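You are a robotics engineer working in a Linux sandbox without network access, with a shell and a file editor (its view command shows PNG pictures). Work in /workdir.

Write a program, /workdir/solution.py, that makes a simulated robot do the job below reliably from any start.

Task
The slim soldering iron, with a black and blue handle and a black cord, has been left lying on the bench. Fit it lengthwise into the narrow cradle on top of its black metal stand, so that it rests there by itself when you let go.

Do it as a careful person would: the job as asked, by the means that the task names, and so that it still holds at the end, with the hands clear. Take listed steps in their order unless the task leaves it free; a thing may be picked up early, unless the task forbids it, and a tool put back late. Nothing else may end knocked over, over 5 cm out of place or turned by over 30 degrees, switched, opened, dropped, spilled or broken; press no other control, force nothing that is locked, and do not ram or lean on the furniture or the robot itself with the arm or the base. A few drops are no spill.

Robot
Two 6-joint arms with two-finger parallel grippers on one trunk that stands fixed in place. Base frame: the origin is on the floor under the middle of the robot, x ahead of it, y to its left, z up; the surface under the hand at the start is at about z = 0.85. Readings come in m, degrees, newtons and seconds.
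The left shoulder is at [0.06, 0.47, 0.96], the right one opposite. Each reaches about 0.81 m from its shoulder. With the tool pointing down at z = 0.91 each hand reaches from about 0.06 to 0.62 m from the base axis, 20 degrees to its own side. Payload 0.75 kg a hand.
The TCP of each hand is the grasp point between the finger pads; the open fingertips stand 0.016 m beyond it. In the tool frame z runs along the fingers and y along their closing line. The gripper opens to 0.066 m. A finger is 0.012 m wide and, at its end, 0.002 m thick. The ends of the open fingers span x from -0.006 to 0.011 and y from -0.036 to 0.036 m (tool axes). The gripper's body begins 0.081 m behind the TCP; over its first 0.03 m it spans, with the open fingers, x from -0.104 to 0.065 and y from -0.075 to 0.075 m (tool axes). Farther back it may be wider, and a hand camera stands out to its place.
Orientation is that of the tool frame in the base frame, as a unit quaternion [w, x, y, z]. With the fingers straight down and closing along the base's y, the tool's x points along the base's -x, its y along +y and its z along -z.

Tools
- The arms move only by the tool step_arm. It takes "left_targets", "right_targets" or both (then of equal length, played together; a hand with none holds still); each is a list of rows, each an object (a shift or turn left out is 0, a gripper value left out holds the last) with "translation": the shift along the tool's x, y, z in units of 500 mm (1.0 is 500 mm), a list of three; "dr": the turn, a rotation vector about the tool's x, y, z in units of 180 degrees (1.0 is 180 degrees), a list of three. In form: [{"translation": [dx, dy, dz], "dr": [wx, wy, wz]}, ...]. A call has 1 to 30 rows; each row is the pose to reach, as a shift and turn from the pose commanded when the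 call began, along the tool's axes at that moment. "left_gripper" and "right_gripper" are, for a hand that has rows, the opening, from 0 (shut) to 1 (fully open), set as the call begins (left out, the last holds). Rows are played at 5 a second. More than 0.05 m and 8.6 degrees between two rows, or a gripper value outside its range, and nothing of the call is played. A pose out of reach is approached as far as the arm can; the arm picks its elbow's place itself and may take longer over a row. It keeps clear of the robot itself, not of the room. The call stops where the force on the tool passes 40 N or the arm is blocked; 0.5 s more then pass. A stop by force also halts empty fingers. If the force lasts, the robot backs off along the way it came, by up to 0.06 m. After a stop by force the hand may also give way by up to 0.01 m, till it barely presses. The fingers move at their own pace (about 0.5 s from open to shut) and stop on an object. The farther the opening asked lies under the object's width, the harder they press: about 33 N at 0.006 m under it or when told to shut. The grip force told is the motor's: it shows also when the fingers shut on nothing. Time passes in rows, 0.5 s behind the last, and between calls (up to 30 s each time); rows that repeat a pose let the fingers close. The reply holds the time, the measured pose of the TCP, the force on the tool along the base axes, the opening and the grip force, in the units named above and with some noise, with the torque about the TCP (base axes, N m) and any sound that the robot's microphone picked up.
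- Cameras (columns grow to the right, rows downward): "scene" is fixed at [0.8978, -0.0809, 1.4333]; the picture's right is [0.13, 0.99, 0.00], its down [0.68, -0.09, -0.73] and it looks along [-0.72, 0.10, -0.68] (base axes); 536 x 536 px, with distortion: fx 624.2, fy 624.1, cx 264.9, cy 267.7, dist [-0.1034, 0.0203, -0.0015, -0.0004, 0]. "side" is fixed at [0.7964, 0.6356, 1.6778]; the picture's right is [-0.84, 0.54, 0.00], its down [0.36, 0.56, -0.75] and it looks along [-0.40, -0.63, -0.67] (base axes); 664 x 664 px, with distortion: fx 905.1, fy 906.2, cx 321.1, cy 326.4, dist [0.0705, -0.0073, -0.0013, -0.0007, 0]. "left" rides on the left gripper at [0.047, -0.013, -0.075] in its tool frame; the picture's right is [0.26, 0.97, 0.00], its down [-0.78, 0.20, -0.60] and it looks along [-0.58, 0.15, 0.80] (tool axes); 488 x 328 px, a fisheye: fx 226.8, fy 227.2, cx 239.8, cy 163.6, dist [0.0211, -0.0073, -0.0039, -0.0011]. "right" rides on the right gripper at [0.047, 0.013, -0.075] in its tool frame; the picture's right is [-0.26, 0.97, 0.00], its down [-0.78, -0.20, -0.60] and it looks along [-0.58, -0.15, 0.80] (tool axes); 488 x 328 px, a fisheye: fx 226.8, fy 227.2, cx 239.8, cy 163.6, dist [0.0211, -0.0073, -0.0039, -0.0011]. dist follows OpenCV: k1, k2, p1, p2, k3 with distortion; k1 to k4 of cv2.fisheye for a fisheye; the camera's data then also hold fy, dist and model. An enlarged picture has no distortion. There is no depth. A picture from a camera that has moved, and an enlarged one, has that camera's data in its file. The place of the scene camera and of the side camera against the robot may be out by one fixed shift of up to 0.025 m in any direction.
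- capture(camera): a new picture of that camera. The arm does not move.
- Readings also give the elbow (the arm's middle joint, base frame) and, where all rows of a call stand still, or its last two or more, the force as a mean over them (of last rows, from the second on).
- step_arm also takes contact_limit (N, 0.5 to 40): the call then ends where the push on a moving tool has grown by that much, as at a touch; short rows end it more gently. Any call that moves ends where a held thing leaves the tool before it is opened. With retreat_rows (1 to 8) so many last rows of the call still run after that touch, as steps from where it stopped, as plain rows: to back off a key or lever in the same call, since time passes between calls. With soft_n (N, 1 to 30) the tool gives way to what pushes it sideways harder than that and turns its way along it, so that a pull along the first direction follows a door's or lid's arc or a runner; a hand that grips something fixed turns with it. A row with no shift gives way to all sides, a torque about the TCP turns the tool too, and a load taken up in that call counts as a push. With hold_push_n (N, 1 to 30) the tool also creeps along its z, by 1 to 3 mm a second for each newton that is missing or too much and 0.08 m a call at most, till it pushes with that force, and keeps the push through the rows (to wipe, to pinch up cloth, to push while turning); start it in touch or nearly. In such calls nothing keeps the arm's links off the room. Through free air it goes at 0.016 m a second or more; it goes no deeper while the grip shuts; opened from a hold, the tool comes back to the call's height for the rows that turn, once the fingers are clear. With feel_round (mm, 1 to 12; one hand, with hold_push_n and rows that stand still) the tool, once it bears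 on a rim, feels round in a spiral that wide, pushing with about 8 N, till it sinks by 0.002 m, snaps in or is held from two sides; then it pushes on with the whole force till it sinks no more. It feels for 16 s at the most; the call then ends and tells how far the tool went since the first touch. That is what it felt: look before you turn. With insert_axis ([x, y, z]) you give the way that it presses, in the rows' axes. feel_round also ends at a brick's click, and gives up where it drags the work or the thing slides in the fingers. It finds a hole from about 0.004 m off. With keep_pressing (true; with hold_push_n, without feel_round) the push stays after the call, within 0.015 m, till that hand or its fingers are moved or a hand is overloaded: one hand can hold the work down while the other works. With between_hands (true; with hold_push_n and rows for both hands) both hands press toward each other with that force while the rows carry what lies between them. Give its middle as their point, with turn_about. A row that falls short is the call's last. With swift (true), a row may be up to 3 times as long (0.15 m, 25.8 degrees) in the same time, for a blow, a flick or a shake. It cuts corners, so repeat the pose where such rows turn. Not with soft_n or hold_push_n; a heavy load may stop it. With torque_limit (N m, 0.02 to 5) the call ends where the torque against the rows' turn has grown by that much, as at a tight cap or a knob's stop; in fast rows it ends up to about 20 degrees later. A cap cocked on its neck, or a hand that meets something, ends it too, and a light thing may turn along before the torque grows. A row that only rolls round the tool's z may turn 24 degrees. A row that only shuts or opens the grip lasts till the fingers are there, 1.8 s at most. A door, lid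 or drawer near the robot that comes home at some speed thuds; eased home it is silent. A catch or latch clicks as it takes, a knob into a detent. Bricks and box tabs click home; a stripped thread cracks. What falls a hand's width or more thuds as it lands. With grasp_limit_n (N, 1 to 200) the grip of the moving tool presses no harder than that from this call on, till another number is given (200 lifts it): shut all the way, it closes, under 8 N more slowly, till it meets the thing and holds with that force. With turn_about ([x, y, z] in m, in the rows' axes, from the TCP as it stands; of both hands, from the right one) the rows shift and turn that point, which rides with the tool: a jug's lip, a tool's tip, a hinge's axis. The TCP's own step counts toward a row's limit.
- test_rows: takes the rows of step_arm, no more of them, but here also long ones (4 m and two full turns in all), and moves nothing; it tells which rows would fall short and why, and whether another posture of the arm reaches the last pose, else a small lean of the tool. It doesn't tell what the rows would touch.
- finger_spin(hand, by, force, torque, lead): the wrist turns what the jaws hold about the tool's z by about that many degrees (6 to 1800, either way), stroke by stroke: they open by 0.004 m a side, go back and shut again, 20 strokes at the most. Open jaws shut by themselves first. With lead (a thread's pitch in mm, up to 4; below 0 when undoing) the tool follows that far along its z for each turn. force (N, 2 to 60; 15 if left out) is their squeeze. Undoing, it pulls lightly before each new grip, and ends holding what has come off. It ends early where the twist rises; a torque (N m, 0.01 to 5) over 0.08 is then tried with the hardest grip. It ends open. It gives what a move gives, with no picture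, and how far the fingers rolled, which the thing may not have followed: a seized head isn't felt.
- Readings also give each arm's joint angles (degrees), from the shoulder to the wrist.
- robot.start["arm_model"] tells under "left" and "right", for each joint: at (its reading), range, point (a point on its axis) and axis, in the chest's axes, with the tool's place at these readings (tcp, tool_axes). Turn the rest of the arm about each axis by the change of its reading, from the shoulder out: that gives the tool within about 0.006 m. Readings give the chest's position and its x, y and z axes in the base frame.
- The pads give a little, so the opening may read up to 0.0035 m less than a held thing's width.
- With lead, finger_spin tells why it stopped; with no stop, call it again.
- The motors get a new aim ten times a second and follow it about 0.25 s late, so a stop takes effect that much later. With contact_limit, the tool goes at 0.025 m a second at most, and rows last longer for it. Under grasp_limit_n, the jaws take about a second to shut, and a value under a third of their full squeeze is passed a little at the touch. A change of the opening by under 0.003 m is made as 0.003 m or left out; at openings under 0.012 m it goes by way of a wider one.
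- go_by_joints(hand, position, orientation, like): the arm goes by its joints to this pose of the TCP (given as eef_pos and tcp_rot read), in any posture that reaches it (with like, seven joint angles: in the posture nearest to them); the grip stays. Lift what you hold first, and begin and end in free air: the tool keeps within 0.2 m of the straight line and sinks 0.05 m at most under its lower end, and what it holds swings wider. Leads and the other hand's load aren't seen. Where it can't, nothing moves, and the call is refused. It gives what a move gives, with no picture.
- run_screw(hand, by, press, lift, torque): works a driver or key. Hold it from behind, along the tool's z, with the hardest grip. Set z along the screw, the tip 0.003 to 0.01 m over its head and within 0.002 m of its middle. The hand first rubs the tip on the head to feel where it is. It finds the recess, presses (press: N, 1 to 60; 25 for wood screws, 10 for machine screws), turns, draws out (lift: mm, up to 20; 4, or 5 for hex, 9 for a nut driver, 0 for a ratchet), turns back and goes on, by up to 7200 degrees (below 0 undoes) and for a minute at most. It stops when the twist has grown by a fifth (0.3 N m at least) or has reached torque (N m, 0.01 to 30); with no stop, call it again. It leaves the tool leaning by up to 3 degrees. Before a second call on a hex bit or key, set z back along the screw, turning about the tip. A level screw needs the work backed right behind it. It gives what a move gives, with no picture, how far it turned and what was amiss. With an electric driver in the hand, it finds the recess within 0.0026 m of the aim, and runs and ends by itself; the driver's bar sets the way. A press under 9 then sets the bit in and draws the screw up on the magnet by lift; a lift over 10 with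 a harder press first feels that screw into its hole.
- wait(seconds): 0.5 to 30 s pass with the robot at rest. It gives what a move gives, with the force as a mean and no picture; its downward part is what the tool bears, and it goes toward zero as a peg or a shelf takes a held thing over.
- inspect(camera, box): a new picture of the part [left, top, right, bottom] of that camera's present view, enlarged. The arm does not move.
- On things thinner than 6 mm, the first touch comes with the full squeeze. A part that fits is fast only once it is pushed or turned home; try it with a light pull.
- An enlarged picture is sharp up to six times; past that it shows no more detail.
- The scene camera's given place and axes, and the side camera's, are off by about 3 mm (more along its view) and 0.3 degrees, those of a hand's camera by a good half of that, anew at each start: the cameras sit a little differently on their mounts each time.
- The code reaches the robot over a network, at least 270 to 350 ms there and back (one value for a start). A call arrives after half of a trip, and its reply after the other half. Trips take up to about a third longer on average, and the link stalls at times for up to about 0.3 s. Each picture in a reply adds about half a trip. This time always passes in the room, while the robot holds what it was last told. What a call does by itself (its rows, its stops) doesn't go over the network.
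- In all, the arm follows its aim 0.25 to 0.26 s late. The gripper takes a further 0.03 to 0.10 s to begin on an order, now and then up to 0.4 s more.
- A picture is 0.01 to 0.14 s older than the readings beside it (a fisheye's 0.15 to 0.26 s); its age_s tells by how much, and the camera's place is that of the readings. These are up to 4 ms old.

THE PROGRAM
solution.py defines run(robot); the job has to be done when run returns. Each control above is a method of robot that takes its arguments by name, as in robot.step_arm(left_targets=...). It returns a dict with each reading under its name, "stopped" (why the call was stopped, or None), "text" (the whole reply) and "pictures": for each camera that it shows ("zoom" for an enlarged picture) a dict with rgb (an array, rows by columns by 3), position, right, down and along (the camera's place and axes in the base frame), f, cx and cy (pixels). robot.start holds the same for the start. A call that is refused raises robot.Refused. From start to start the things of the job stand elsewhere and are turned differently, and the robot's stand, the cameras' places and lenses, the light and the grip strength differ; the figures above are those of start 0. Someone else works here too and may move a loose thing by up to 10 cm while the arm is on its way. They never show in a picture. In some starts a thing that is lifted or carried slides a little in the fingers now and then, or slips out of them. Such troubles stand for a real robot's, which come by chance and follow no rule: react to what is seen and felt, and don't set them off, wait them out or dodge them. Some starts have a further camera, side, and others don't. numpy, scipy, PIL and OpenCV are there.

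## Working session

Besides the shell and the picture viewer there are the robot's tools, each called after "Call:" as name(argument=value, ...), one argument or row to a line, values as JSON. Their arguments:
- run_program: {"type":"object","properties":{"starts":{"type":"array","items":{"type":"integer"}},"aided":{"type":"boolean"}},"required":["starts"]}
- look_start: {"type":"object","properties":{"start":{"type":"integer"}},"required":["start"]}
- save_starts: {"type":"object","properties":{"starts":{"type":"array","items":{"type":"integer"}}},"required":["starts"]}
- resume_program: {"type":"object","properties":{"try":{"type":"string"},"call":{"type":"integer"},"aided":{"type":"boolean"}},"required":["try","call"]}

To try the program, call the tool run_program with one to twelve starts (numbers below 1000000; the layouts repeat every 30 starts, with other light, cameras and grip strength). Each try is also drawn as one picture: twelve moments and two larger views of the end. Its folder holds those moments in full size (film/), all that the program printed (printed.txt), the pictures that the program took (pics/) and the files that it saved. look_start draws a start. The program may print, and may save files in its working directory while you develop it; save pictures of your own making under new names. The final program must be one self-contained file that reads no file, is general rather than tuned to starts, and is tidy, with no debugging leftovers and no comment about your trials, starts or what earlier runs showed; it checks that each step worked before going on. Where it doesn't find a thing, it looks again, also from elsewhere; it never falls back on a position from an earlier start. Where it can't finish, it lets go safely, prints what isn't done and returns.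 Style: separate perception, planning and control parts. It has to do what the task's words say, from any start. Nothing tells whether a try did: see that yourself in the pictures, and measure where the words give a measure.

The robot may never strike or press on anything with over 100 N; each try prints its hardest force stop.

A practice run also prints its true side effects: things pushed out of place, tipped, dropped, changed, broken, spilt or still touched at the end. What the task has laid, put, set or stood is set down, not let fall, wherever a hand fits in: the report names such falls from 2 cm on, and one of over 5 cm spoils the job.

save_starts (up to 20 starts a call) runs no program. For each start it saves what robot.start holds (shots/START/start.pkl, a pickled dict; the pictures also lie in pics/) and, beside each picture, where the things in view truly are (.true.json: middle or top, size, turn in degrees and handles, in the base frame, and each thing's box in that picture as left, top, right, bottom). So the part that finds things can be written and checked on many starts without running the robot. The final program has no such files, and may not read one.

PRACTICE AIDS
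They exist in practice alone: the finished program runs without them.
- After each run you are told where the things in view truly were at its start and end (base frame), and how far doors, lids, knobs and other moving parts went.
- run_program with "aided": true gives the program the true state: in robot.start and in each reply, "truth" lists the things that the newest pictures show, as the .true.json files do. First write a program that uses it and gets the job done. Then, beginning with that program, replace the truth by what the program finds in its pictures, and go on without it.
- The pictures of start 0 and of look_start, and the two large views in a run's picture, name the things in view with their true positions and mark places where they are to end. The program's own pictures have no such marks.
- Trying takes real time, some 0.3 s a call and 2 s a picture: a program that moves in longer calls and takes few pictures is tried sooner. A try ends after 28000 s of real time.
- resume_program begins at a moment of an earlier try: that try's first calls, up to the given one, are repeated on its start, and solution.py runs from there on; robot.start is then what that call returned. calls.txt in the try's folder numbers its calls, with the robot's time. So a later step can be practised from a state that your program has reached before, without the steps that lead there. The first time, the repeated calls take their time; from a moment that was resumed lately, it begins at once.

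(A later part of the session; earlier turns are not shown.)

Call:
run_program(
  starts=[6,13,14,15,16,17,18,19,20],
  aided=true,
)

```text
start 6: the program ran to its end; ended at 197 s after 112 calls; force stops 0; side effects: none; picture: runs/017_start6/film.png
truly, at the start (base frame, m): soldering iron middle [0.553, 0.086, 0.859], turned 136.0 degrees; iron cradle top [0.48, -0.086, 0.886], turned -90.0 degrees; iron stand middle [0.48, -0.117, 0.876], turned -90.0 degrees; new carbon filter middle [0.39, -0.388, 0.856], turned 0.0 degrees; scrap tin middle [0.35, 0.35, 0.87], turned -90.0 degrees; meter lead middle [0.61, 0.964, 0.854]; pulled capacitor middle [0.61, 0.449, 0.855], turned -56.0 degrees; pulled capacitor middle [0.628, 0.473, 0.855], turned -127.0 degrees; meter probe middle [0.681, 0.913, 0.855], turned 0.0 degrees
truly, at the end (base frame, m): soldering iron middle [0.485, -0.098, 0.895], turned -102.0 degrees; iron cradle top [0.488, -0.083, 0.886], turned -99.0 degrees; scrap tin middle [0.35, 0.35, 0.87], turned -90.0 degrees; new carbon filter middle [0.39, -0.388, 0.856], turned 0.0 degrees; iron stand middle [0.483, -0.113, 0.876], turned -99.0 degrees; pulled capacitor middle [0.596, 0.418, 0.855], turned 105.0 degrees; board power switch middle [0.616, 0.383, 0.873], slid to 0.0 (shut 0.0, open 0.005); pulled capacitor middle [0.61, 0.449, 0.855], turned -56.0 degrees; pliers middle [0.631, -0.423, 0.858], turned 0.0 degrees; reset button middle [0.615, 0.233, 0.867], slid to -0.0 (shut 0.0, open 0.002); pulled capacitor middle [0.621, 0.423, 0.855], turned 129.0 degrees; probe cable middle [0.638, -0.228, 0.852]; cross screwdriver middle [0.64, -0.475, 0.865], turned 0.0 degrees; pulled capacitor middle [0.628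, 0.473, 0.855], turned -127.0 degrees; flux brush middle [0.648, -0.36, 0.86], turned 0.0 degrees; pulled capacitor middle [0.65, 0.425, 0.855], turned -154.0 degrees
truly, parts that move: board power switch slides from 0 (shut) to 5 (open) mm: 0 at the start, 0 to 0 on the way, 0 at the end; reset button slides from 0 (shut) to 2 (open) mm: -0 at the start, -0 to -0 on the way, -0 at the end
The iron rests in its cradle.

start 13: the program ran to its end; ended at 101 s after 59 calls; force stops 0; side effects: none; picture: runs/017_start13/film.png
truly, at the start (base frame, m): soldering iron middle [0.47, 0.027, 0.858], turned -43.0 degrees; iron cradle top [0.53, -0.086, 0.886], turned -90.0 degrees; scrap tin middle [0.4, 0.35, 0.87], turned -90.0 degrees; iron stand middle [0.53, -0.117, 0.876], turned -90.0 degrees; new carbon filter middle [0.44, -0.388, 0.856], turned 0.0 degrees; reset button middle [0.665, 0.233, 0.867], slid to -0.0 (shut 0.0, open 0.002); iron cord middle [0.717, 0.14, 0.875]; probe cable middle [0.688, -0.228, 0.852]
truly, at the end (base frame, m): soldering iron middle [0.531, -0.105, 0.894], turned -87.0 degrees; iron cradle top [0.53, -0.086, 0.886], turned -90.0 degrees; scrap tin middle [0.4, 0.35, 0.87], turned -90.0 degrees; new carbon filter middle [0.44, -0.388, 0.856], turned 0.0 degrees; iron stand middle [0.53, -0.117, 0.876], turned -90.0 degrees; pulled capacitor middle [0.646, 0.418, 0.855], turned 105.0 degrees; board power switch middle [0.666, 0.383, 0.873], slid to 0.0 (shut 0.0, open 0.005); pulled capacitor middle [0.66, 0.449, 0.855], turned -56.0 degrees; reset button middle [0.665, 0.233, 0.867], slid to -0.0 (shut 0.0, open 0.002); pliers middle [0.681, -0.423, 0.858], turned 0.0 degrees
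truly, parts that move: reset button slides from 0 (shut) to 2 (open) mm: -0 at the start, -0 to -0 on the way, -0 at the end; board power switch slides from 0 (shut) to 5 (open) mm: 0 at the start, 0 to 0 on the way, 0 at the end
The iron rests in its cradle.

start 14: the program ran to its end; ended at 182 s after 101 calls; force stops 0; side effects: none; picture: runs/017_start14/film.png
truly, at the start (base frame, m): soldering iron middle [0.571, 0.076, 0.859], turned 71.0 degrees; iron cradle top [0.48, -0.036, 0.886], turned -90.0 degrees; iron stand middle [0.48, -0.067, 0.876], turned -90.0 degrees; new carbon filter middle [0.39, -0.338, 0.856], turned 0.0 degrees; probe cable middle [0.639, -0.178, 0.852]; scrap tin middle [0.35, 0.4, 0.87], turned -90.0 degrees; pulled capacitor middle [0.61, 0.499, 0.855], turned -56.0 degrees; pulled capacitor middle [0.628, 0.523, 0.855], turned -127.0 degrees; oscilloscope probe middle [0.726, -0.11, 0.855], turned 0.0 degrees; flux brush middle [0.648, -0.31, 0.86], turned 0.0 degrees; pulled capacitor middle [0.596, 0.468, 0.855], turned 105.0 degrees; pliers middle [0.631, -0.373, 0.858], turned 0.0 degrees; pulled capacitor middle [0.652, 0.521, 0.855], turned -131.0 degrees; pulled capacitor middle [0.621, 0.473, 0.855], turned 129.0 degrees; pulled capacitor middle [0.648, 0.498, 0.855], turned -178.0 degrees; board power switch middle [0.616, 0.433, 0.873], slid to 0.0 (shut 0.0, open 0.005)
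truly, at the end (base frame, m): soldering iron middle [0.479, -0.052, 0.894], turned -93.0 degrees; iron cradle top [0.48, -0.036, 0.886], turned -90.0 degrees; scrap tin middle [0.35, 0.4, 0.87], turned -90.0 degrees; new carbon filter middle [0.39, -0.338, 0.856], turned 0.0 degrees; reset button middle [0.615, 0.283, 0.867], slid to -0.0 (shut 0.0, open 0.002); pliers middle [0.631, -0.373, 0.858], turned 0.0 degrees; board power switch middle [0.616, 0.433, 0.873], slid to 0.0 (shut 0.0, open 0.005); pulled capacitor middle [0.596, 0.468, 0.855], turned 105.0 degrees; cross screwdriver middle [0.64, -0.425, 0.865], turned 0.0 degrees; iron stand middle [0.48, -0.067, 0.876], turned -90.0 degrees; pulled capacitor middle [0.61, 0.499, 0.855], turned -56.0 degrees; pulled capacitor middle [0.621, 0.473, 0.855], turned 129.0 degrees; flux brush middle [0.648, -0.31, 0.86], turned 0.0 degrees; probe cable middle [0.639, -0.178, 0.852]; pulled capacitor middle [0.628, 0.523, 0.855], turned -127.0 degrees; pulled capacitor middle [0.65, 0.475, 0.855], turned -154.0 degrees
truly, parts that move: board power switch slides from 0 (shut) to 5 (open) mm: 0 at the start, 0 to 0 on the way, 0 at the end; reset button slides from 0 (shut) to 2 (open) mm: -0 at the start, -0 to -0 on the way, -0 at the end
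The iron rests in its cradle.

start 15: the program ran to its end; ended at 177 s after 100 calls; force stops 0; side effects: none; picture: runs/017_start15/film.png
truly, at the start (base frame, m): soldering iron middle [0.574, 0.034, 0.859], turned -84.0 degrees; iron cradle top [0.48, -0.086, 0.886], turned -90.0 degrees; iron stand middle [0.48, -0.117, 0.876], turned -90.0 degrees; new carbon filter middle [0.39, -0.388, 0.856], turned 0.0 degrees; scrap tin middle [0.35, 0.35, 0.87], turned -90.0 degrees; probe cable middle [0.639, -0.228, 0.852]; reset button middle [0.615, 0.233, 0.867], slid to -0.0 (shut 0.0, open 0.002)
truly, at the end (base frame, m): soldering iron middle [0.481, -0.101, 0.894], turned -95.0 degrees; iron cradle top [0.482, -0.085, 0.886], turned -92.0 degrees; scrap tin middle [0.35, 0.35, 0.87], turned -90.0 degrees; new carbon filter middle [0.39, -0.388, 0.856], turned 0.0 degrees; iron stand middle [0.481, -0.116, 0.876], turned -92.0 degrees; pulled capacitor middle [0.596, 0.418, 0.855], turned 105.0 degrees; board power switch middle [0.616, 0.383, 0.873], slid to 0.0 (shut 0.0, open 0.005); pulled capacitor middle [0.61, 0.449, 0.855], turned -56.0 degrees; reset button middle [0.615, 0.233, 0.867], slid to -0.0 (shut 0.0, open 0.002); pulled capacitor middle [0.621, 0.423, 0.855], turned 129.0 degrees; pliers middle [0.631, -0.423, 0.858], turned 0.0 degrees; probe cable middle [0.639, -0.228, 0.852]
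truly, parts that move: reset button slides from 0 (shut) to 2 (open) mm: -0 at the start, -0 to -0 on the way, -0 at the end; board power switch slides from 0 (shut) to 5 (open) mm: 0 at the start, 0 to 0 on the way, 0 at the end
The iron rests in its cradle.

start 16: the program ran to its end; ended at 97 s after 60 calls; force stops 0; side effects: none; picture: runs/017_start16/film.png
truly, at the start (base frame, m): soldering iron middle [0.433, -0.029, 0.859], turned -159.0 degrees; iron cradle top [0.48, -0.136, 0.886], turned -90.0 degrees; iron stand middle [0.48, -0.167, 0.876], turned -90.0 degrees; new carbon filter middle [0.39, -0.438, 0.856], turned 0.0 degrees; scrap tin middle [0.35, 0.3, 0.87], turned -90.0 degrees; probe cable middle [0.638, -0.278, 0.852]; reset button middle [0.615, 0.183, 0.867], slid to -0.0 (shut 0.0, open 0.002); flux brush middle [0.648, -0.41, 0.86], turned 0.0 degrees; pliers middle [0.631, -0.473, 0.858], turned 0.0 degrees; oscilloscope probe middle [0.726, -0.21, 0.855], turned 0.0 degrees; board power switch middle [0.616, 0.333, 0.873], slid to 0.0 (shut 0.0, open 0.005); cross screwdriver middle [0.64, -0.525, 0.865], turned 0.0 degrees; iron cord middle [0.72, 0.088, 0.868]; probe plug middle [0.763, -0.34, 0.857], turned -90.0 degrees; circuit board middle [0.717, 0.256, 0.863], turned -90.0 degrees; cotton swab middle [0.738, -0.47, 0.852], turned -78.0 degrees
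truly, at the end (base frame, m): soldering iron middle [0.48, -0.152, 0.894], turned -93.0 degrees; iron cradle top [0.481, -0.136, 0.886], turned -91.0 degrees; scrap tin middle [0.35, 0.3, 0.87], turned -90.0 degrees; new carbon filter middle [0.39, -0.438, 0.856], turned 0.0 degrees; iron stand middle [0.481, -0.166, 0.876], turned -91.0 degrees; pulled capacitor middle [0.596, 0.368, 0.855], turned 105.0 degrees; board power switch middle [0.616, 0.333, 0.873], slid to 0.0 (shut 0.0, open 0.005); pulled capacitor middle [0.61, 0.399, 0.855], turned -56.0 degrees; pulled capacitor middle [0.621, 0.373, 0.855], turned 129.0 degrees; pulled capacitor middle [0.628, 0.423, 0.855], turned -127.0 degrees; reset button middle [0.615, 0.183, 0.867], slid to -0.0 (shut 0.0, open 0.002); probe cable middle [0.638, -0.278, 0.852]; pulled capacitor middle [0.65, 0.375, 0.855], turned -154.0 degrees; pulled capacitor middle [0.648, 0.398, 0.855], turned -178.0 degrees; pliers middle [0.631, -0.473, 0.858], turned 0.0 degrees; pulled capacitor middle [0.652, 0.42, 0.855], turned -131.0 degrees
truly, parts that move: reset button slides from 0 (shut) to 2 (open) mm: -0 at the start, -0 to -0 on the way, -0 at the end; board power switch slides from 0 (shut) to 5 (open) mm: 0 at the start, 0 to 0 on the way, 0 at the end
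The iron rests in its cradle.

start 17: the program ran to its end; ended at 191 s after 102 calls; force stops 0; side effects: none; picture: runs/017_start17/film.png
truly, at the start (base frame, m): soldering iron middle [0.647, -0.098, 0.859], turned 60.0 degrees; iron cradle top [0.53, -0.136, 0.886], turned -90.0 degrees; new carbon filter middle [0.44, -0.438, 0.856], turned 0.0 degrees; scrap tin middle [0.4, 0.3, 0.87], turned -90.0 degrees; iron stand middle [0.53, -0.167, 0.876], turned -90.0 degrees; probe cable middle [0.688, -0.278, 0.852]
truly, at the end (base frame, m): soldering iron middle [0.529, -0.156, 0.894], turned -92.0 degrees; iron cradle top [0.53, -0.136, 0.886], turned -90.0 degrees; scrap tin middle [0.4, 0.3, 0.87], turned -90.0 degrees; new carbon filter middle [0.44, -0.438, 0.856], turned 0.0 degrees; iron stand middle [0.53, -0.167, 0.876], turned -90.0 degrees; pulled capacitor middle [0.646, 0.368, 0.855], turned 105.0 degrees
truly, parts that move: reset button slides from 0 (shut) to 2 (open) mm: -0 at the start, -0 to -0 on the way, -0 at the end
The iron rests in its cradle.

start 18: the program ran to its end; ended at 169 s after 98 calls; force stops 0; side effects: none; picture: runs/017_start18/film.png
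truly, at the start (base frame, m): soldering iron middle [0.617, 0.03, 0.859], turned -77.0 degrees; iron cradle top [0.48, -0.086, 0.886], turned -90.0 degrees; iron stand middle [0.48, -0.117, 0.876], turned -90.0 degrees; new carbon filter middle [0.39, -0.388, 0.856], turned 0.0 degrees; probe cable middle [0.639, -0.228, 0.852]; scrap tin middle [0.35, 0.35, 0.87], turned -90.0 degrees; pulled capacitor middle [0.61, 0.449, 0.855], turned -56.0 degrees; meter lead middle [0.61, 0.964, 0.854]; pulled capacitor middle [0.628, 0.473, 0.855], turned -127.0 degrees; meter probe middle [0.681, 0.913, 0.855], turned 0.0 degrees
truly, at the end (base frame, m): soldering iron middle [0.482, -0.099, 0.894], turned -96.0 degrees; iron cradle top [0.483, -0.085, 0.886], turned -94.0 degrees; scrap tin middle [0.35, 0.35, 0.87], turned -90.0 degrees; new carbon filter middle [0.39, -0.388, 0.856], turned 0.0 degrees; iron stand middle [0.481, -0.116, 0.876], turned -94.0 degrees; pulled capacitor middle [0.596, 0.418, 0.855], turned 105.0 degrees; board power switch middle [0.616, 0.383, 0.873], slid to 0.0 (shut 0.0, open 0.005); reset button middle [0.615, 0.233, 0.867], slid to -0.0 (shut 0.0, open 0.002); pliers middle [0.631, -0.423, 0.858], turned 0.0 degrees; pulled capacitor middle [0.61, 0.449, 0.855], turned -56.0 degrees; pulled capacitor middle [0.621, 0.423, 0.855], turned 129.0 degrees; cross screwdriver middle [0.64, -0.475, 0.865], turned 0.0 degrees; probe cable middle [0.639, -0.228, 0.852]; pulled capacitor middle [0.628, 0.473, 0.855], turned -127.0 degrees; flux brush middle [0.648, -0.36, 0.86], turned 0.0 degrees; pulled capacitor middle [0.65, 0.425, 0.855], turned -154.0 degrees
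truly, parts that move: board power switch slides from 0 (shut) to 5 (open) mm: 0 at the start, 0 to 0 on the way, 0 at the end; reset button slides from 0 (shut) to 2 (open) mm: -0 at the start, -0 to -0 on the way, -0 at the end
The iron rests in its cradle.

start 19: the program ran to its end; ended at 177 s after 102 calls; force stops 0; side effects: none; picture: runs/017_start19/film.png
truly, at the start (base frame, m): soldering iron middle [0.511, 0.0, 0.859], turned 164.0 degrees; iron cradle top [0.53, -0.136, 0.886], turned -90.0 degrees; scrap tin middle [0.4, 0.3, 0.87], turned -90.0 degrees; iron stand middle [0.53, -0.167, 0.876], turned -90.0 degrees; new carbon filter middle [0.44, -0.438, 0.856], turned 0.0 degrees; probe cable middle [0.689, -0.278, 0.852]
truly, at the end (base frame, m): soldering iron middle [0.529, -0.153, 0.894], turned -93.0 degrees; iron cradle top [0.53, -0.136, 0.886], turned -90.0 degrees; scrap tin middle [0.4, 0.3, 0.87], turned -90.0 degrees; new carbon filter middle [0.44, -0.438, 0.856], turned 0.0 degrees; iron stand middle [0.53, -0.166, 0.876], turned -90.0 degrees; pulled capacitor middle [0.646, 0.368, 0.855], turned 105.0 degrees; pulled capacitor middle [0.66, 0.399, 0.855], turned -56.0 degrees
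truly, parts that move: board power switch slides from 0 (shut) to 5 (open) mm: 0 at the start, 0 to 0 on the way, 0 at the end; reset button slides from 0 (shut) to 2 (open) mm: -0 at the start, -0 to -0 on the way, -0 at the end
The iron rests in its cradle.

start 20: the program ran to its end; ended at 176 s after 107 calls; force stops 0; side effects: none; picture: runs/017_start20/film.png
truly, at the start (base frame, m): soldering iron middle [0.569, 0.087, 0.859], turned 132.0 degrees; iron cradle top [0.48, -0.086, 0.886], turned -90.0 degrees; iron stand middle [0.48, -0.117, 0.876], turned -90.0 degrees; scrap tin middle [0.35, 0.35, 0.87], turned -90.0 degrees; new carbon filter middle [0.39, -0.388, 0.856], turned 0.0 degrees; reset button middle [0.615, 0.233, 0.867], slid to -0.0 (shut 0.0, open 0.002)
truly, at the end (base frame, m): soldering iron middle [0.484, -0.098, 0.895], turned -101.0 degrees; iron cradle top [0.486, -0.084, 0.886], turned -98.0 degrees; scrap tin middle [0.35, 0.35, 0.87], turned -90.0 degrees; new carbon filter middle [0.39, -0.388, 0.856], turned 0.0 degrees; iron stand middle [0.482, -0.114, 0.876], turned -98.0 degrees; reset button middle [0.615, 0.233, 0.867], slid to -0.0 (shut 0.0, open 0.002); pliers middle [0.631, -0.423, 0.858], turned 0.0 degrees; cross screwdriver middle [0.64, -0.475, 0.865], turned 0.0 degrees; probe cable middle [0.638, -0.228, 0.852]
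truly, parts that move: reset button slides from 0 (shut) to 2 (open) mm: -0 at the start, -0 to -0 on the way, -0 at the end; trigger level knob turns from 0 (shut) to 270 (open) degrees: 135 at the start, 135 to 135 on the way, 135 at the end; temperature dial turns from 0 (shut) to 270 (open) degrees: 0 at the start, 0 to 0 on the way, 0 at the end; soldering station switch turns from 0 (shut) to 24 (open) degrees: -0 at the start, -0 to -0 on the way, -0 at the end; board power switch slides from 0 (shut) to 5 (open) mm: 0 at the start, 0 to 0 on the way, 0 at the end
The iron rests in its cradle.
```

```bash
cd /workdir && cat build.sh && wc -l src/*.py && cat src/a_head.py && python3 summ.py 017 | head -120
```

```text
#!/bin/bash
cd /workdir
if [ "$1" = final ]; then cat src/[a-e]_*.py > solution.py; else cat src/[a-e]_*.py src/z_dev.py > solution.py; fi
  227 src/a_head.py
  588 src/b_perception.py
  261 src/c_planning.py
  388 src/d_control.py
   35 src/x_exp.py
   75 src/z_dev.py
 1574 total
"""Lay the soldering iron in the cradle of its stand.

Perception fits 3-D outlines of the iron and the stand to all cameras at once, which also
tells how far each camera and each hand truly is from its reading.  Planning picks the hand
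and its lean.  Control picks the iron up, guides it into the forks by sight and checks the result.
Lengths are in metres and angles in radians unless a name says otherwise.
"""
import collections
import contextlib
import itertools

import cv2
import numpy as np
from scipy.spatial import ConvexHull
from scipy.spatial.transform import Rotation

MM = 0.001
DEG = np.pi / 180
UP = np.array([0.0, 0.0, 1.0])
BENCH_Z = 0.85
FINGERS_DOWN = np.diag([-1.0, 1.0, -1.0])
HANDS = ("right", "left")
FIXED_CAMERAS = ("scene", "side")


# ======================================================================================
# Geometry and the shapes of the things
# ======================================================================================

def unit(v):
    return v / np.maximum(np.linalg.norm(v, axis=-1, keepdims=True), 1e-12)


def turn(vector):
    return Rotation.from_rotvec(vector).as_matrix()


def turn_of(matrix):
    return Rotation.from_matrix(matrix).as_rotvec()


def pose(rotation, position):
    result = np.eye(4)
    result[:3, :3], result[:3, 3] = rotation, position
    return result


def flat_pose(x, y, z, yaw):
    return pose(turn(UP * yaw), [x, y, z])


def apply(frame, points):
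    return np.asarray(points, float) @ frame[:3, :3].T + frame[:3, 3]


def nudged(frame, step):
    """The frame shifted by step[:3] and turned about its own origin by step[3:] (base axes)."""
    return pose(turn(step[3:]) @ frame[:3, :3], frame[:3, 3] + step[:3])


def step_between(start, end):
    return np.r_[end[:3, 3] - start[:3, 3], turn_of(end[:3, :3] @ start[:3, :3].T)]


def shifted(frame, shift):
    return pose(frame[:3, :3], frame[:3, 3] + shift)


def heading(frame):
    return np.arctan2(frame[1, 0], frame[0, 0])


def axis_frame(frame, like=UP):
    """The frame, rolled about its x so that z comes closest to a given direction."""
    x = frame[:3, 0]
    y = unit(np.cross(like, x))
    return pose(np.column_stack([x, y, np.cross(x, y)]), frame[:3, 3])


def wrap(angle):
    return (angle + np.pi) % (2 * np.pi) - np.pi


BENCH, DARK, BLUE, STEEL, ROBOT = range(5)


class Solid:
    """A convex piece of one material, given by its corners in millimetres."""

    def __init__(self, corners, material):
        self.corners = np.array(corners, float) * MM
        self.planes = np.unique(ConvexHull(self.corners).equations.round(7), axis=0)
        self.material = material

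    def hit(self, eye, rays):
        """Distance along each ray to the solid (inf for a miss) and the normal there."""
        rate = rays @ self.planes[:, :3].T
        reach = -(self.planes[:, :3] @ eye + self.planes[:, 3]) / np.where(rate == 0, 1e-12, rate)
        entries = np.where(rate < 0, reach, -np.inf)
        enter, leave = entries.max(1), np.where(rate < 0, np.inf, reach).min(1)
        return np.where((enter < leave) & (enter > 0), enter, np.inf), self.planes[entries.argmax(1), :3]

    def clearance(self, points):
        return (points @ self.planes[:, :3].T + self.planes[:, 3]).max(-1)


def box(xs, ys, zs):
    return list(itertools.product(xs, ys, zs))


def along_lines(lines, spacing):
    """Evenly spaced points and their tangents on polylines given in millimetres."""
    points, tangents = [], []
    for line in lines:
        line = np.array(line, float)
        for a, b in zip(line[:-1], line[1:]):
            count = max(1, int(np.linalg.norm(b - a) / spacing))
            points.append(a + np.outer((np.arange(count) + 0.5) / count, b - a))
            tangents.append(np.tile(unit(b - a), (count, 1)))
    return np.vstack(points) * MM, np.vstack(tangents)


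class Stand:
    """Origin on the bench midway between the two forks, x toward the steel tip guard."""
    FORK_X = 22 * MM
    FORK_TOP = 52.6 * MM
    AXIS_HEIGHT = 43.3 * MM         # of an iron that lies in both notches
    MIDDLE = np.array([30, 0, 20]) * MM
    RADIUS = 0.085

    def __init__(self):
        foot, shoulder, top = self._rim(0, 0.8), self._rim(0, 10.3), self._rim(1.5, 11.8)
        self.solids = [Solid(foot + shoulder + top, DARK)]
        lines = [foot + foot[:1], shoulder + shoulder[:1], top + top[:1]]
        for x, notch, floor in ((22, 7.0, 37.8), (-22, 8.8, 36.0)):
            xs = (x - 2.9, x + 2.9)
            self.solids.append(Solid(box(xs, (-15.7, 15.7), (11.8, floor)), DARK))
            self.solids += [Solid(box(xs, (s * notch, s * 15.7), (floor - 1, 52.6)), DARK) for s in (-1, 1)]
            face = [(-15.7, 11.8), (-15.7, 52.6), (-notch, 52.6), (-notch, floor),
                    (notch, floor), (notch, 52.6), (15.7, 52.6), (15.7, 11.8)]
            lines += [[(side, y, z) for y, z in face + face[:1]] for side in xs]
            lines += [[(side, y, z) for side in xs] for y, z in face]
        guard_x, guard_z = (48.3, 101.9), (34.7, 51.0)
        self.solids += [Solid(corners, STEEL) for corners in (
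            box(guard_x, (-12.5, 12.5), (34.7, 35.7)), box((100.9, 101.9), (-12.5, 12.5), guard_z),
            box(guard_x, (-12.5, -11.5), guard_z), box(guard_x, (11.5, 12.5), guard_z),
            box((36.3, 68.5), (-18, 18), (11.8, 13.2)), box((56, 65), (-5, 5), (13.2, 34.7)))]
        plan = [(48.3, -12.5), (101.9, -12.5), (101.9, 12.5), (48.3, 12.5)]
        lines += [[(x, y, 51.0) for x, y in plan], [(x, y, 34.7) for x, y in plan + plan[:1]]]
        lines += [[(x, y, z) for z in guard_z] for x, y in plan]
        lines.append([(68.5, -18, 13.2), (36.3, -18, 13.2), (36.3, 18, 13.2), (68.5, 18, 13.2)])
        self.points, self.tangents = along_lines(lines, 1.8)

    @staticmethod
    def _rim(inset, z):
        centres = ((60, 26.6), (-32.2, 26.6), (-32.2, -26.6), (60, -26.6))
        return [(x + (8.9 - inset) * np.cos(a), y + (8.9 - inset) * np.sin(a), z)
                for quarter, (x, y) in enumerate(centres) for a in (90 * quarter + np.arange(0, 91, 30)) * DEG]

    def edges(self, eye):
        return self.points, self.tangents


class Iron:
    """A body of revolution: origin on the axis where the cradle's middle belongs, x toward the tip."""
    TAIL, TIP = -65 * MM, 97 * MM
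    LYING_HEIGHT = 8.5 * MM
    MIDDLE = np.array([16, 0, 0]) * MM
    RADIUS = 0.09
    PIECES = ((DARK, ((-65, 3.5), (-51, 4.9))),
              (DARK, ((-51, 4.9), (-47, 7.2), (-41, 7.4), (-8.5, 7.1))),
              (BLUE, ((-8.5, 7.1), (2, 5.8))),
              (BLUE, ((2, 5.8), (29.3, 5.6))),
              (DARK, ((29.3, 5.6), (32, 8.5), (34.3, 8.5), (35, 7))),
              (DARK, ((35, 4.8), (43.3, 4.8))),
              (STEEL, ((43.3, 3.1), (77.5, 3.1), (79, 2))),
              (STEEL, ((79, 1.9), (86, 1.9), (97, 0.5))))
    RINGS = ((-8.5, 7.1), (29.3, 5.6), (32, 8.5), (34.3, 8.5), (43.3, 4.8), (43.3, 3.1), (79, 2))

    def __init__(self):
        around = np.arange(20) * 18 * DEG
        self.solids = [Solid([(x, r * np.cos(a), r * np.sin(a)) for x, r in profile for a in around], material)
                       for material, profile in self.PIECES]
        self.profile, self.slopes = along_lines([profile for _, profile in self.PIECES], 1.2)
        rings = []
        for x, r in self.RINGS:
            rings.append([(x, r * np.cos(a), r * np.sin(a)) for a in np.linspace(0, 2 * np.pi, int(4 * r) + 2)])
        self.ring_points, self.ring_tangents = along_lines(rings, 2.0)

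    def edges(self, eye):
        """The rings, and the two lines where sight from the eye grazes the body."""
        x, r = self.profile.T
        graze = (r + self.slopes[:, 1] / self.slopes[:, 0] * (eye[0] - x)) / np.hypot(eye[1], eye[2])
        seen = np.abs(graze) < 0.95
        points, tangents = [self.ring_points], [self.ring_tangents]
        for side in (-1, 1):
            angle = np.arctan2(eye[2], eye[1]) + side * np.arccos(graze[seen])
            outward = np.c_[np.cos(angle), np.sin(angle)]
            points.append(np.c_[x[seen], r[seen, None] * outward])
            tangents.append(np.c_[self.slopes[seen, 0], self.slopes[seen, 1:] * outward])
        return np.vstack(points), np.vstack(tangents)


FINGERTIP = 16 * MM                 # beyond the TCP
HAND_BOXES = (((-22, 22), (-75, 75), (-81, -115)), ((-104, -22), (-24, 24), (-100, -145)),
              ((38, 65), (-24, 24), (-77, -105)), ((-40, 40), (-40, 40), (-115, -230)))


def gripper_solids(opening):
    """A rough hull of the hand in its tool frame; the four pieces of the fingers come first."""
    half = opening / MM / 2
    pieces = (box((-6.5, 7), (0, 2.5), (16.5,)) + box((-22, 22), (3, 22), (-46,)) + box((-15, 15), (3, 22), (-81,)),
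              box((-22, 23), (9, 31), (-41, -62)) + box((-18, 18), (9, 31), (-81,)))
    solids = [Solid([(x, side * (half + y), z) for x, y, z in piece], ROBOT) for piece in pieces for side in (-1, 1)]
    return solids + [Solid(box(*sides), ROBOT) for sides in HAND_BOXES]


SHAPES = {"stand": Stand(), "iron": Iron()}
IRON_AXIS = np.outer(np.linspace(Iron.TAIL, Iron.TIP, 15), [1, 0, 0])
STAND_BLOCKS = np.array([[[-41, -36, 0], [69, 36, 12]], [[-25, -16, 0], [-19, 16, 53]],
                         [[19, -16, 0], [25, 16, 53]], [[48, -13, 0], [102, 13, 51]]]) * MM


def gap_to_stand(points, stand):
    """Distance from points to the blocks that enclose the stand's base, its forks and its guard."""
    local = (points - stand[:3, 3]) @ stand[:3, :3]
    return np.sqrt(np.min([((local - np.clip(local, low, high)) ** 2).sum(-1) for low, high in STAND_BLOCKS], 0))
== 017_start6 The iron rests in its cradle. calls 112
   P left 0.5 f1 p32 r-0 [404.6  11.7 ] y-157.5 
   P left 0.9 f1 p32 r0 [404.6 -23.3 ] y-157.5 
    held w 13.9 station -23.2 y -0.5 depth 5.5 pitch 33.6 skew -0.4
   P right 1.7 f1 p24 r-10 False
   P right 1.9 f1 p24 r-10 False
    held w 13.9 station -8.2 y -1.1 depth 2.6 pitch 26.3 skew 0.8
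    rel seat 1.0 y[1.  1.2] z[0.6 0.8]  TRUE 1.9 y[1. 1.] z0.7 st-90
    > search_with_hands c105
    end al 0.1 y[-1.4  0.7] z[1.1 0. ] st -99 TRUE z 1.7
== 017_start13 The iron rests in its cradle. calls 59
   P right 1.9 f1 p12 r15 False
   P right 2.7 f1 p12 r20 False
    held w 12.8 station -2.3 y -2.4 depth 5.8 pitch 9.3 skew -4.0
    rel seat 1.9 y[0.9 1.1] z[0.8 0.9]  TRUE 2.0 y[1. 1.] z0.7 st-90
    end al 2.3 y[ 0.8 -1. ] z[0.5 0.5] st -90 TRUE z 0.7
== 017_start14 The iron rests in its cradle. calls 101
   P left 1.4 f1 p20 r-15 [417.5  55.8 ] y-157.5 
   P left 1.5 f1 p24 r-15 [417.5  55.8 ] y-157.5 
    held w 10.3 station 13.3 y -1.5 depth 4.5 pitch 24.2 skew 0.6
   P right 1.1 f1 p16 r-10 False
   P right 1.0 f1 p16 r-10 False
    held w 13.9 station -6.4 y -2.0 depth 1.3 pitch 15.9 skew 0.3
    rel seat -0.3 y[0.4 0.5] z[0.9 1.1]  TRUE 0.1 y[0. 0.] z0.7 st-90
    end al -0.1 y[-0.8  1. ] z[1.1 0.7] st -90 TRUE z 0.7
== 017_start15 The iron rests in its cradle. calls 100
   P left 0.7 f1 p-32 r5 [410.   12.8 ] y-112.5 
   P left 1.3 f1 p-32 r10 [410.   12.8 ] y-112.5 
    held w 13.9 station -22.6 y -1.0 depth 7.0 pitch -33.0 skew -0.2
   P right 0.8 f1 p20 r-0 False
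   P right 0.9 f1 p20 r0 False
    held w 13.9 station -7.1 y -0.5 depth 4.9 pitch 20.8 skew 0.3
    rel seat 0.1 y[0.8 0.6] z[0.5 0.6]  TRUE 0.0 y[1. 1.] z0.7 st-90
    end al -0.0 y[-0.9  0.6] z[0.9 0.2] st -92 TRUE z 0.7
== 017_start16 The iron rests in its cradle. calls 60
   P right 0.3 f1 p12 r-0 False
    held w 13.7 station -5.4 y -0.6 depth 5.9 pitch 11.4 skew -0.5
    rel seat -0.3 y[1. 1.] z[0.4 0.5]  TRUE 0.0 y[1. 1.] z0.7 st-90
    end al -0.3 y[-1.  1.] z[0.5 0.4] st -91 TRUE z 0.7
== 017_start17 The iron rests in its cradle. calls 102
   P right 6.1 f1 p-20 r-15 [477.1 -28.5 ] y157.5 
   P right 5.7 f1 p-16 r-15 [477.1 -28.5 ] y157.5 
    held w 14.1 station -21.2 y 0.4 depth 4.6 pitch -16.0 skew 0.2
   P right 1.9 f1 p8 r-20 False
    held w 11.8 station -1.9 y 1.4 depth 2.6 pitch 6.5 skew 1.3
    rel seat -1.1 y[1.1 0.9] z[0.2 0.5]  TRUE 0.2 y[1. 1.] z0.7 st-90
    end al 4.0 y[-1.   0.1] z[0.6 0.3] st -90 TRUE z 0.7
== 017_start18 The iron rests in its cradle. calls 98
   P left 1.2 f1 p-36 r10 [415.6  29.  ] y-112.5 
   P left 1.5 f1 p-36 r10 [415.6  29.  ] y-112.5 
    held w 13.8 station -23.7 y 0.4 depth 6.2 pitch -35.7 skew -0.5
   P right 0.8 f1 p20 r-0 False
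   P right 0.8 f1 p20 r0 False
    held w 12.8 station -4.4 y 0.3 depth 6.6 pitch 20.1 skew 0.9
    rel seat -1.1 y[-0.5 -0.3] z[0.9 1.1]  TRUE -0.9 y[-1. -1.] z0.7 st-90
    end al -1.8 y[-0.9  0.9] z[1.  0.6] st -94 TRUE z 0.7
== 017_start19 The iron rests in its cradle. calls 102
   P left 1.2 f1 p36 r5 [473.5 -18.1 ] y180.0 
   P left 0.9 f1 p36 r5 [473.5 -18.1 ] y180.0 
    held w 13.7 station -24.5 y -1.0 depth 3.3 pitch 37.8 skew 0.3
   P right 0.9 f1 p16 r-10 False
   P right 1.3 f1 p16 r-15 False
    held w 14.0 station -7.8 y 0.6 depth 1.8 pitch 16.9 skew 1.5
    rel seat 0.7 y[0.9 1.1] z[0.1 0.4]  TRUE 2.1 y[1. 1.] z0.7 st-90
    end al 0.6 y[-1.   0.9] z[0.4 0.7] st -90 TRUE z 0.7
== 017_start20 The iron rests in its cradle. calls 107
   P left 1.0 f1 p36 r-0 [430.1  -2.6 ] y-157.5 
   P left 0.8 f1 p32 r0 [430.1  -2.6 ] y-157.5 
    held w 13.8 station -23.4 y -3.1 depth 4.3 pitch 33.0 skew 0.0
   P right 1.5 f1 p20 r-10 False
   P right 1.7 f1 p20 r-10 False
    held w 14.0 station -5.6 y -0.5 depth 3.6 pitch 22.1 skew 0.7
    rel seat 0.3 y[0.6 0.7] z[0.6 0.5]  TRUE 2.0 y[0. 0.] z0.7 st-90
    end al -1.4 y[-0.8  1.1] z[1.5 0.7] st -98 TRUE z 1.7
```

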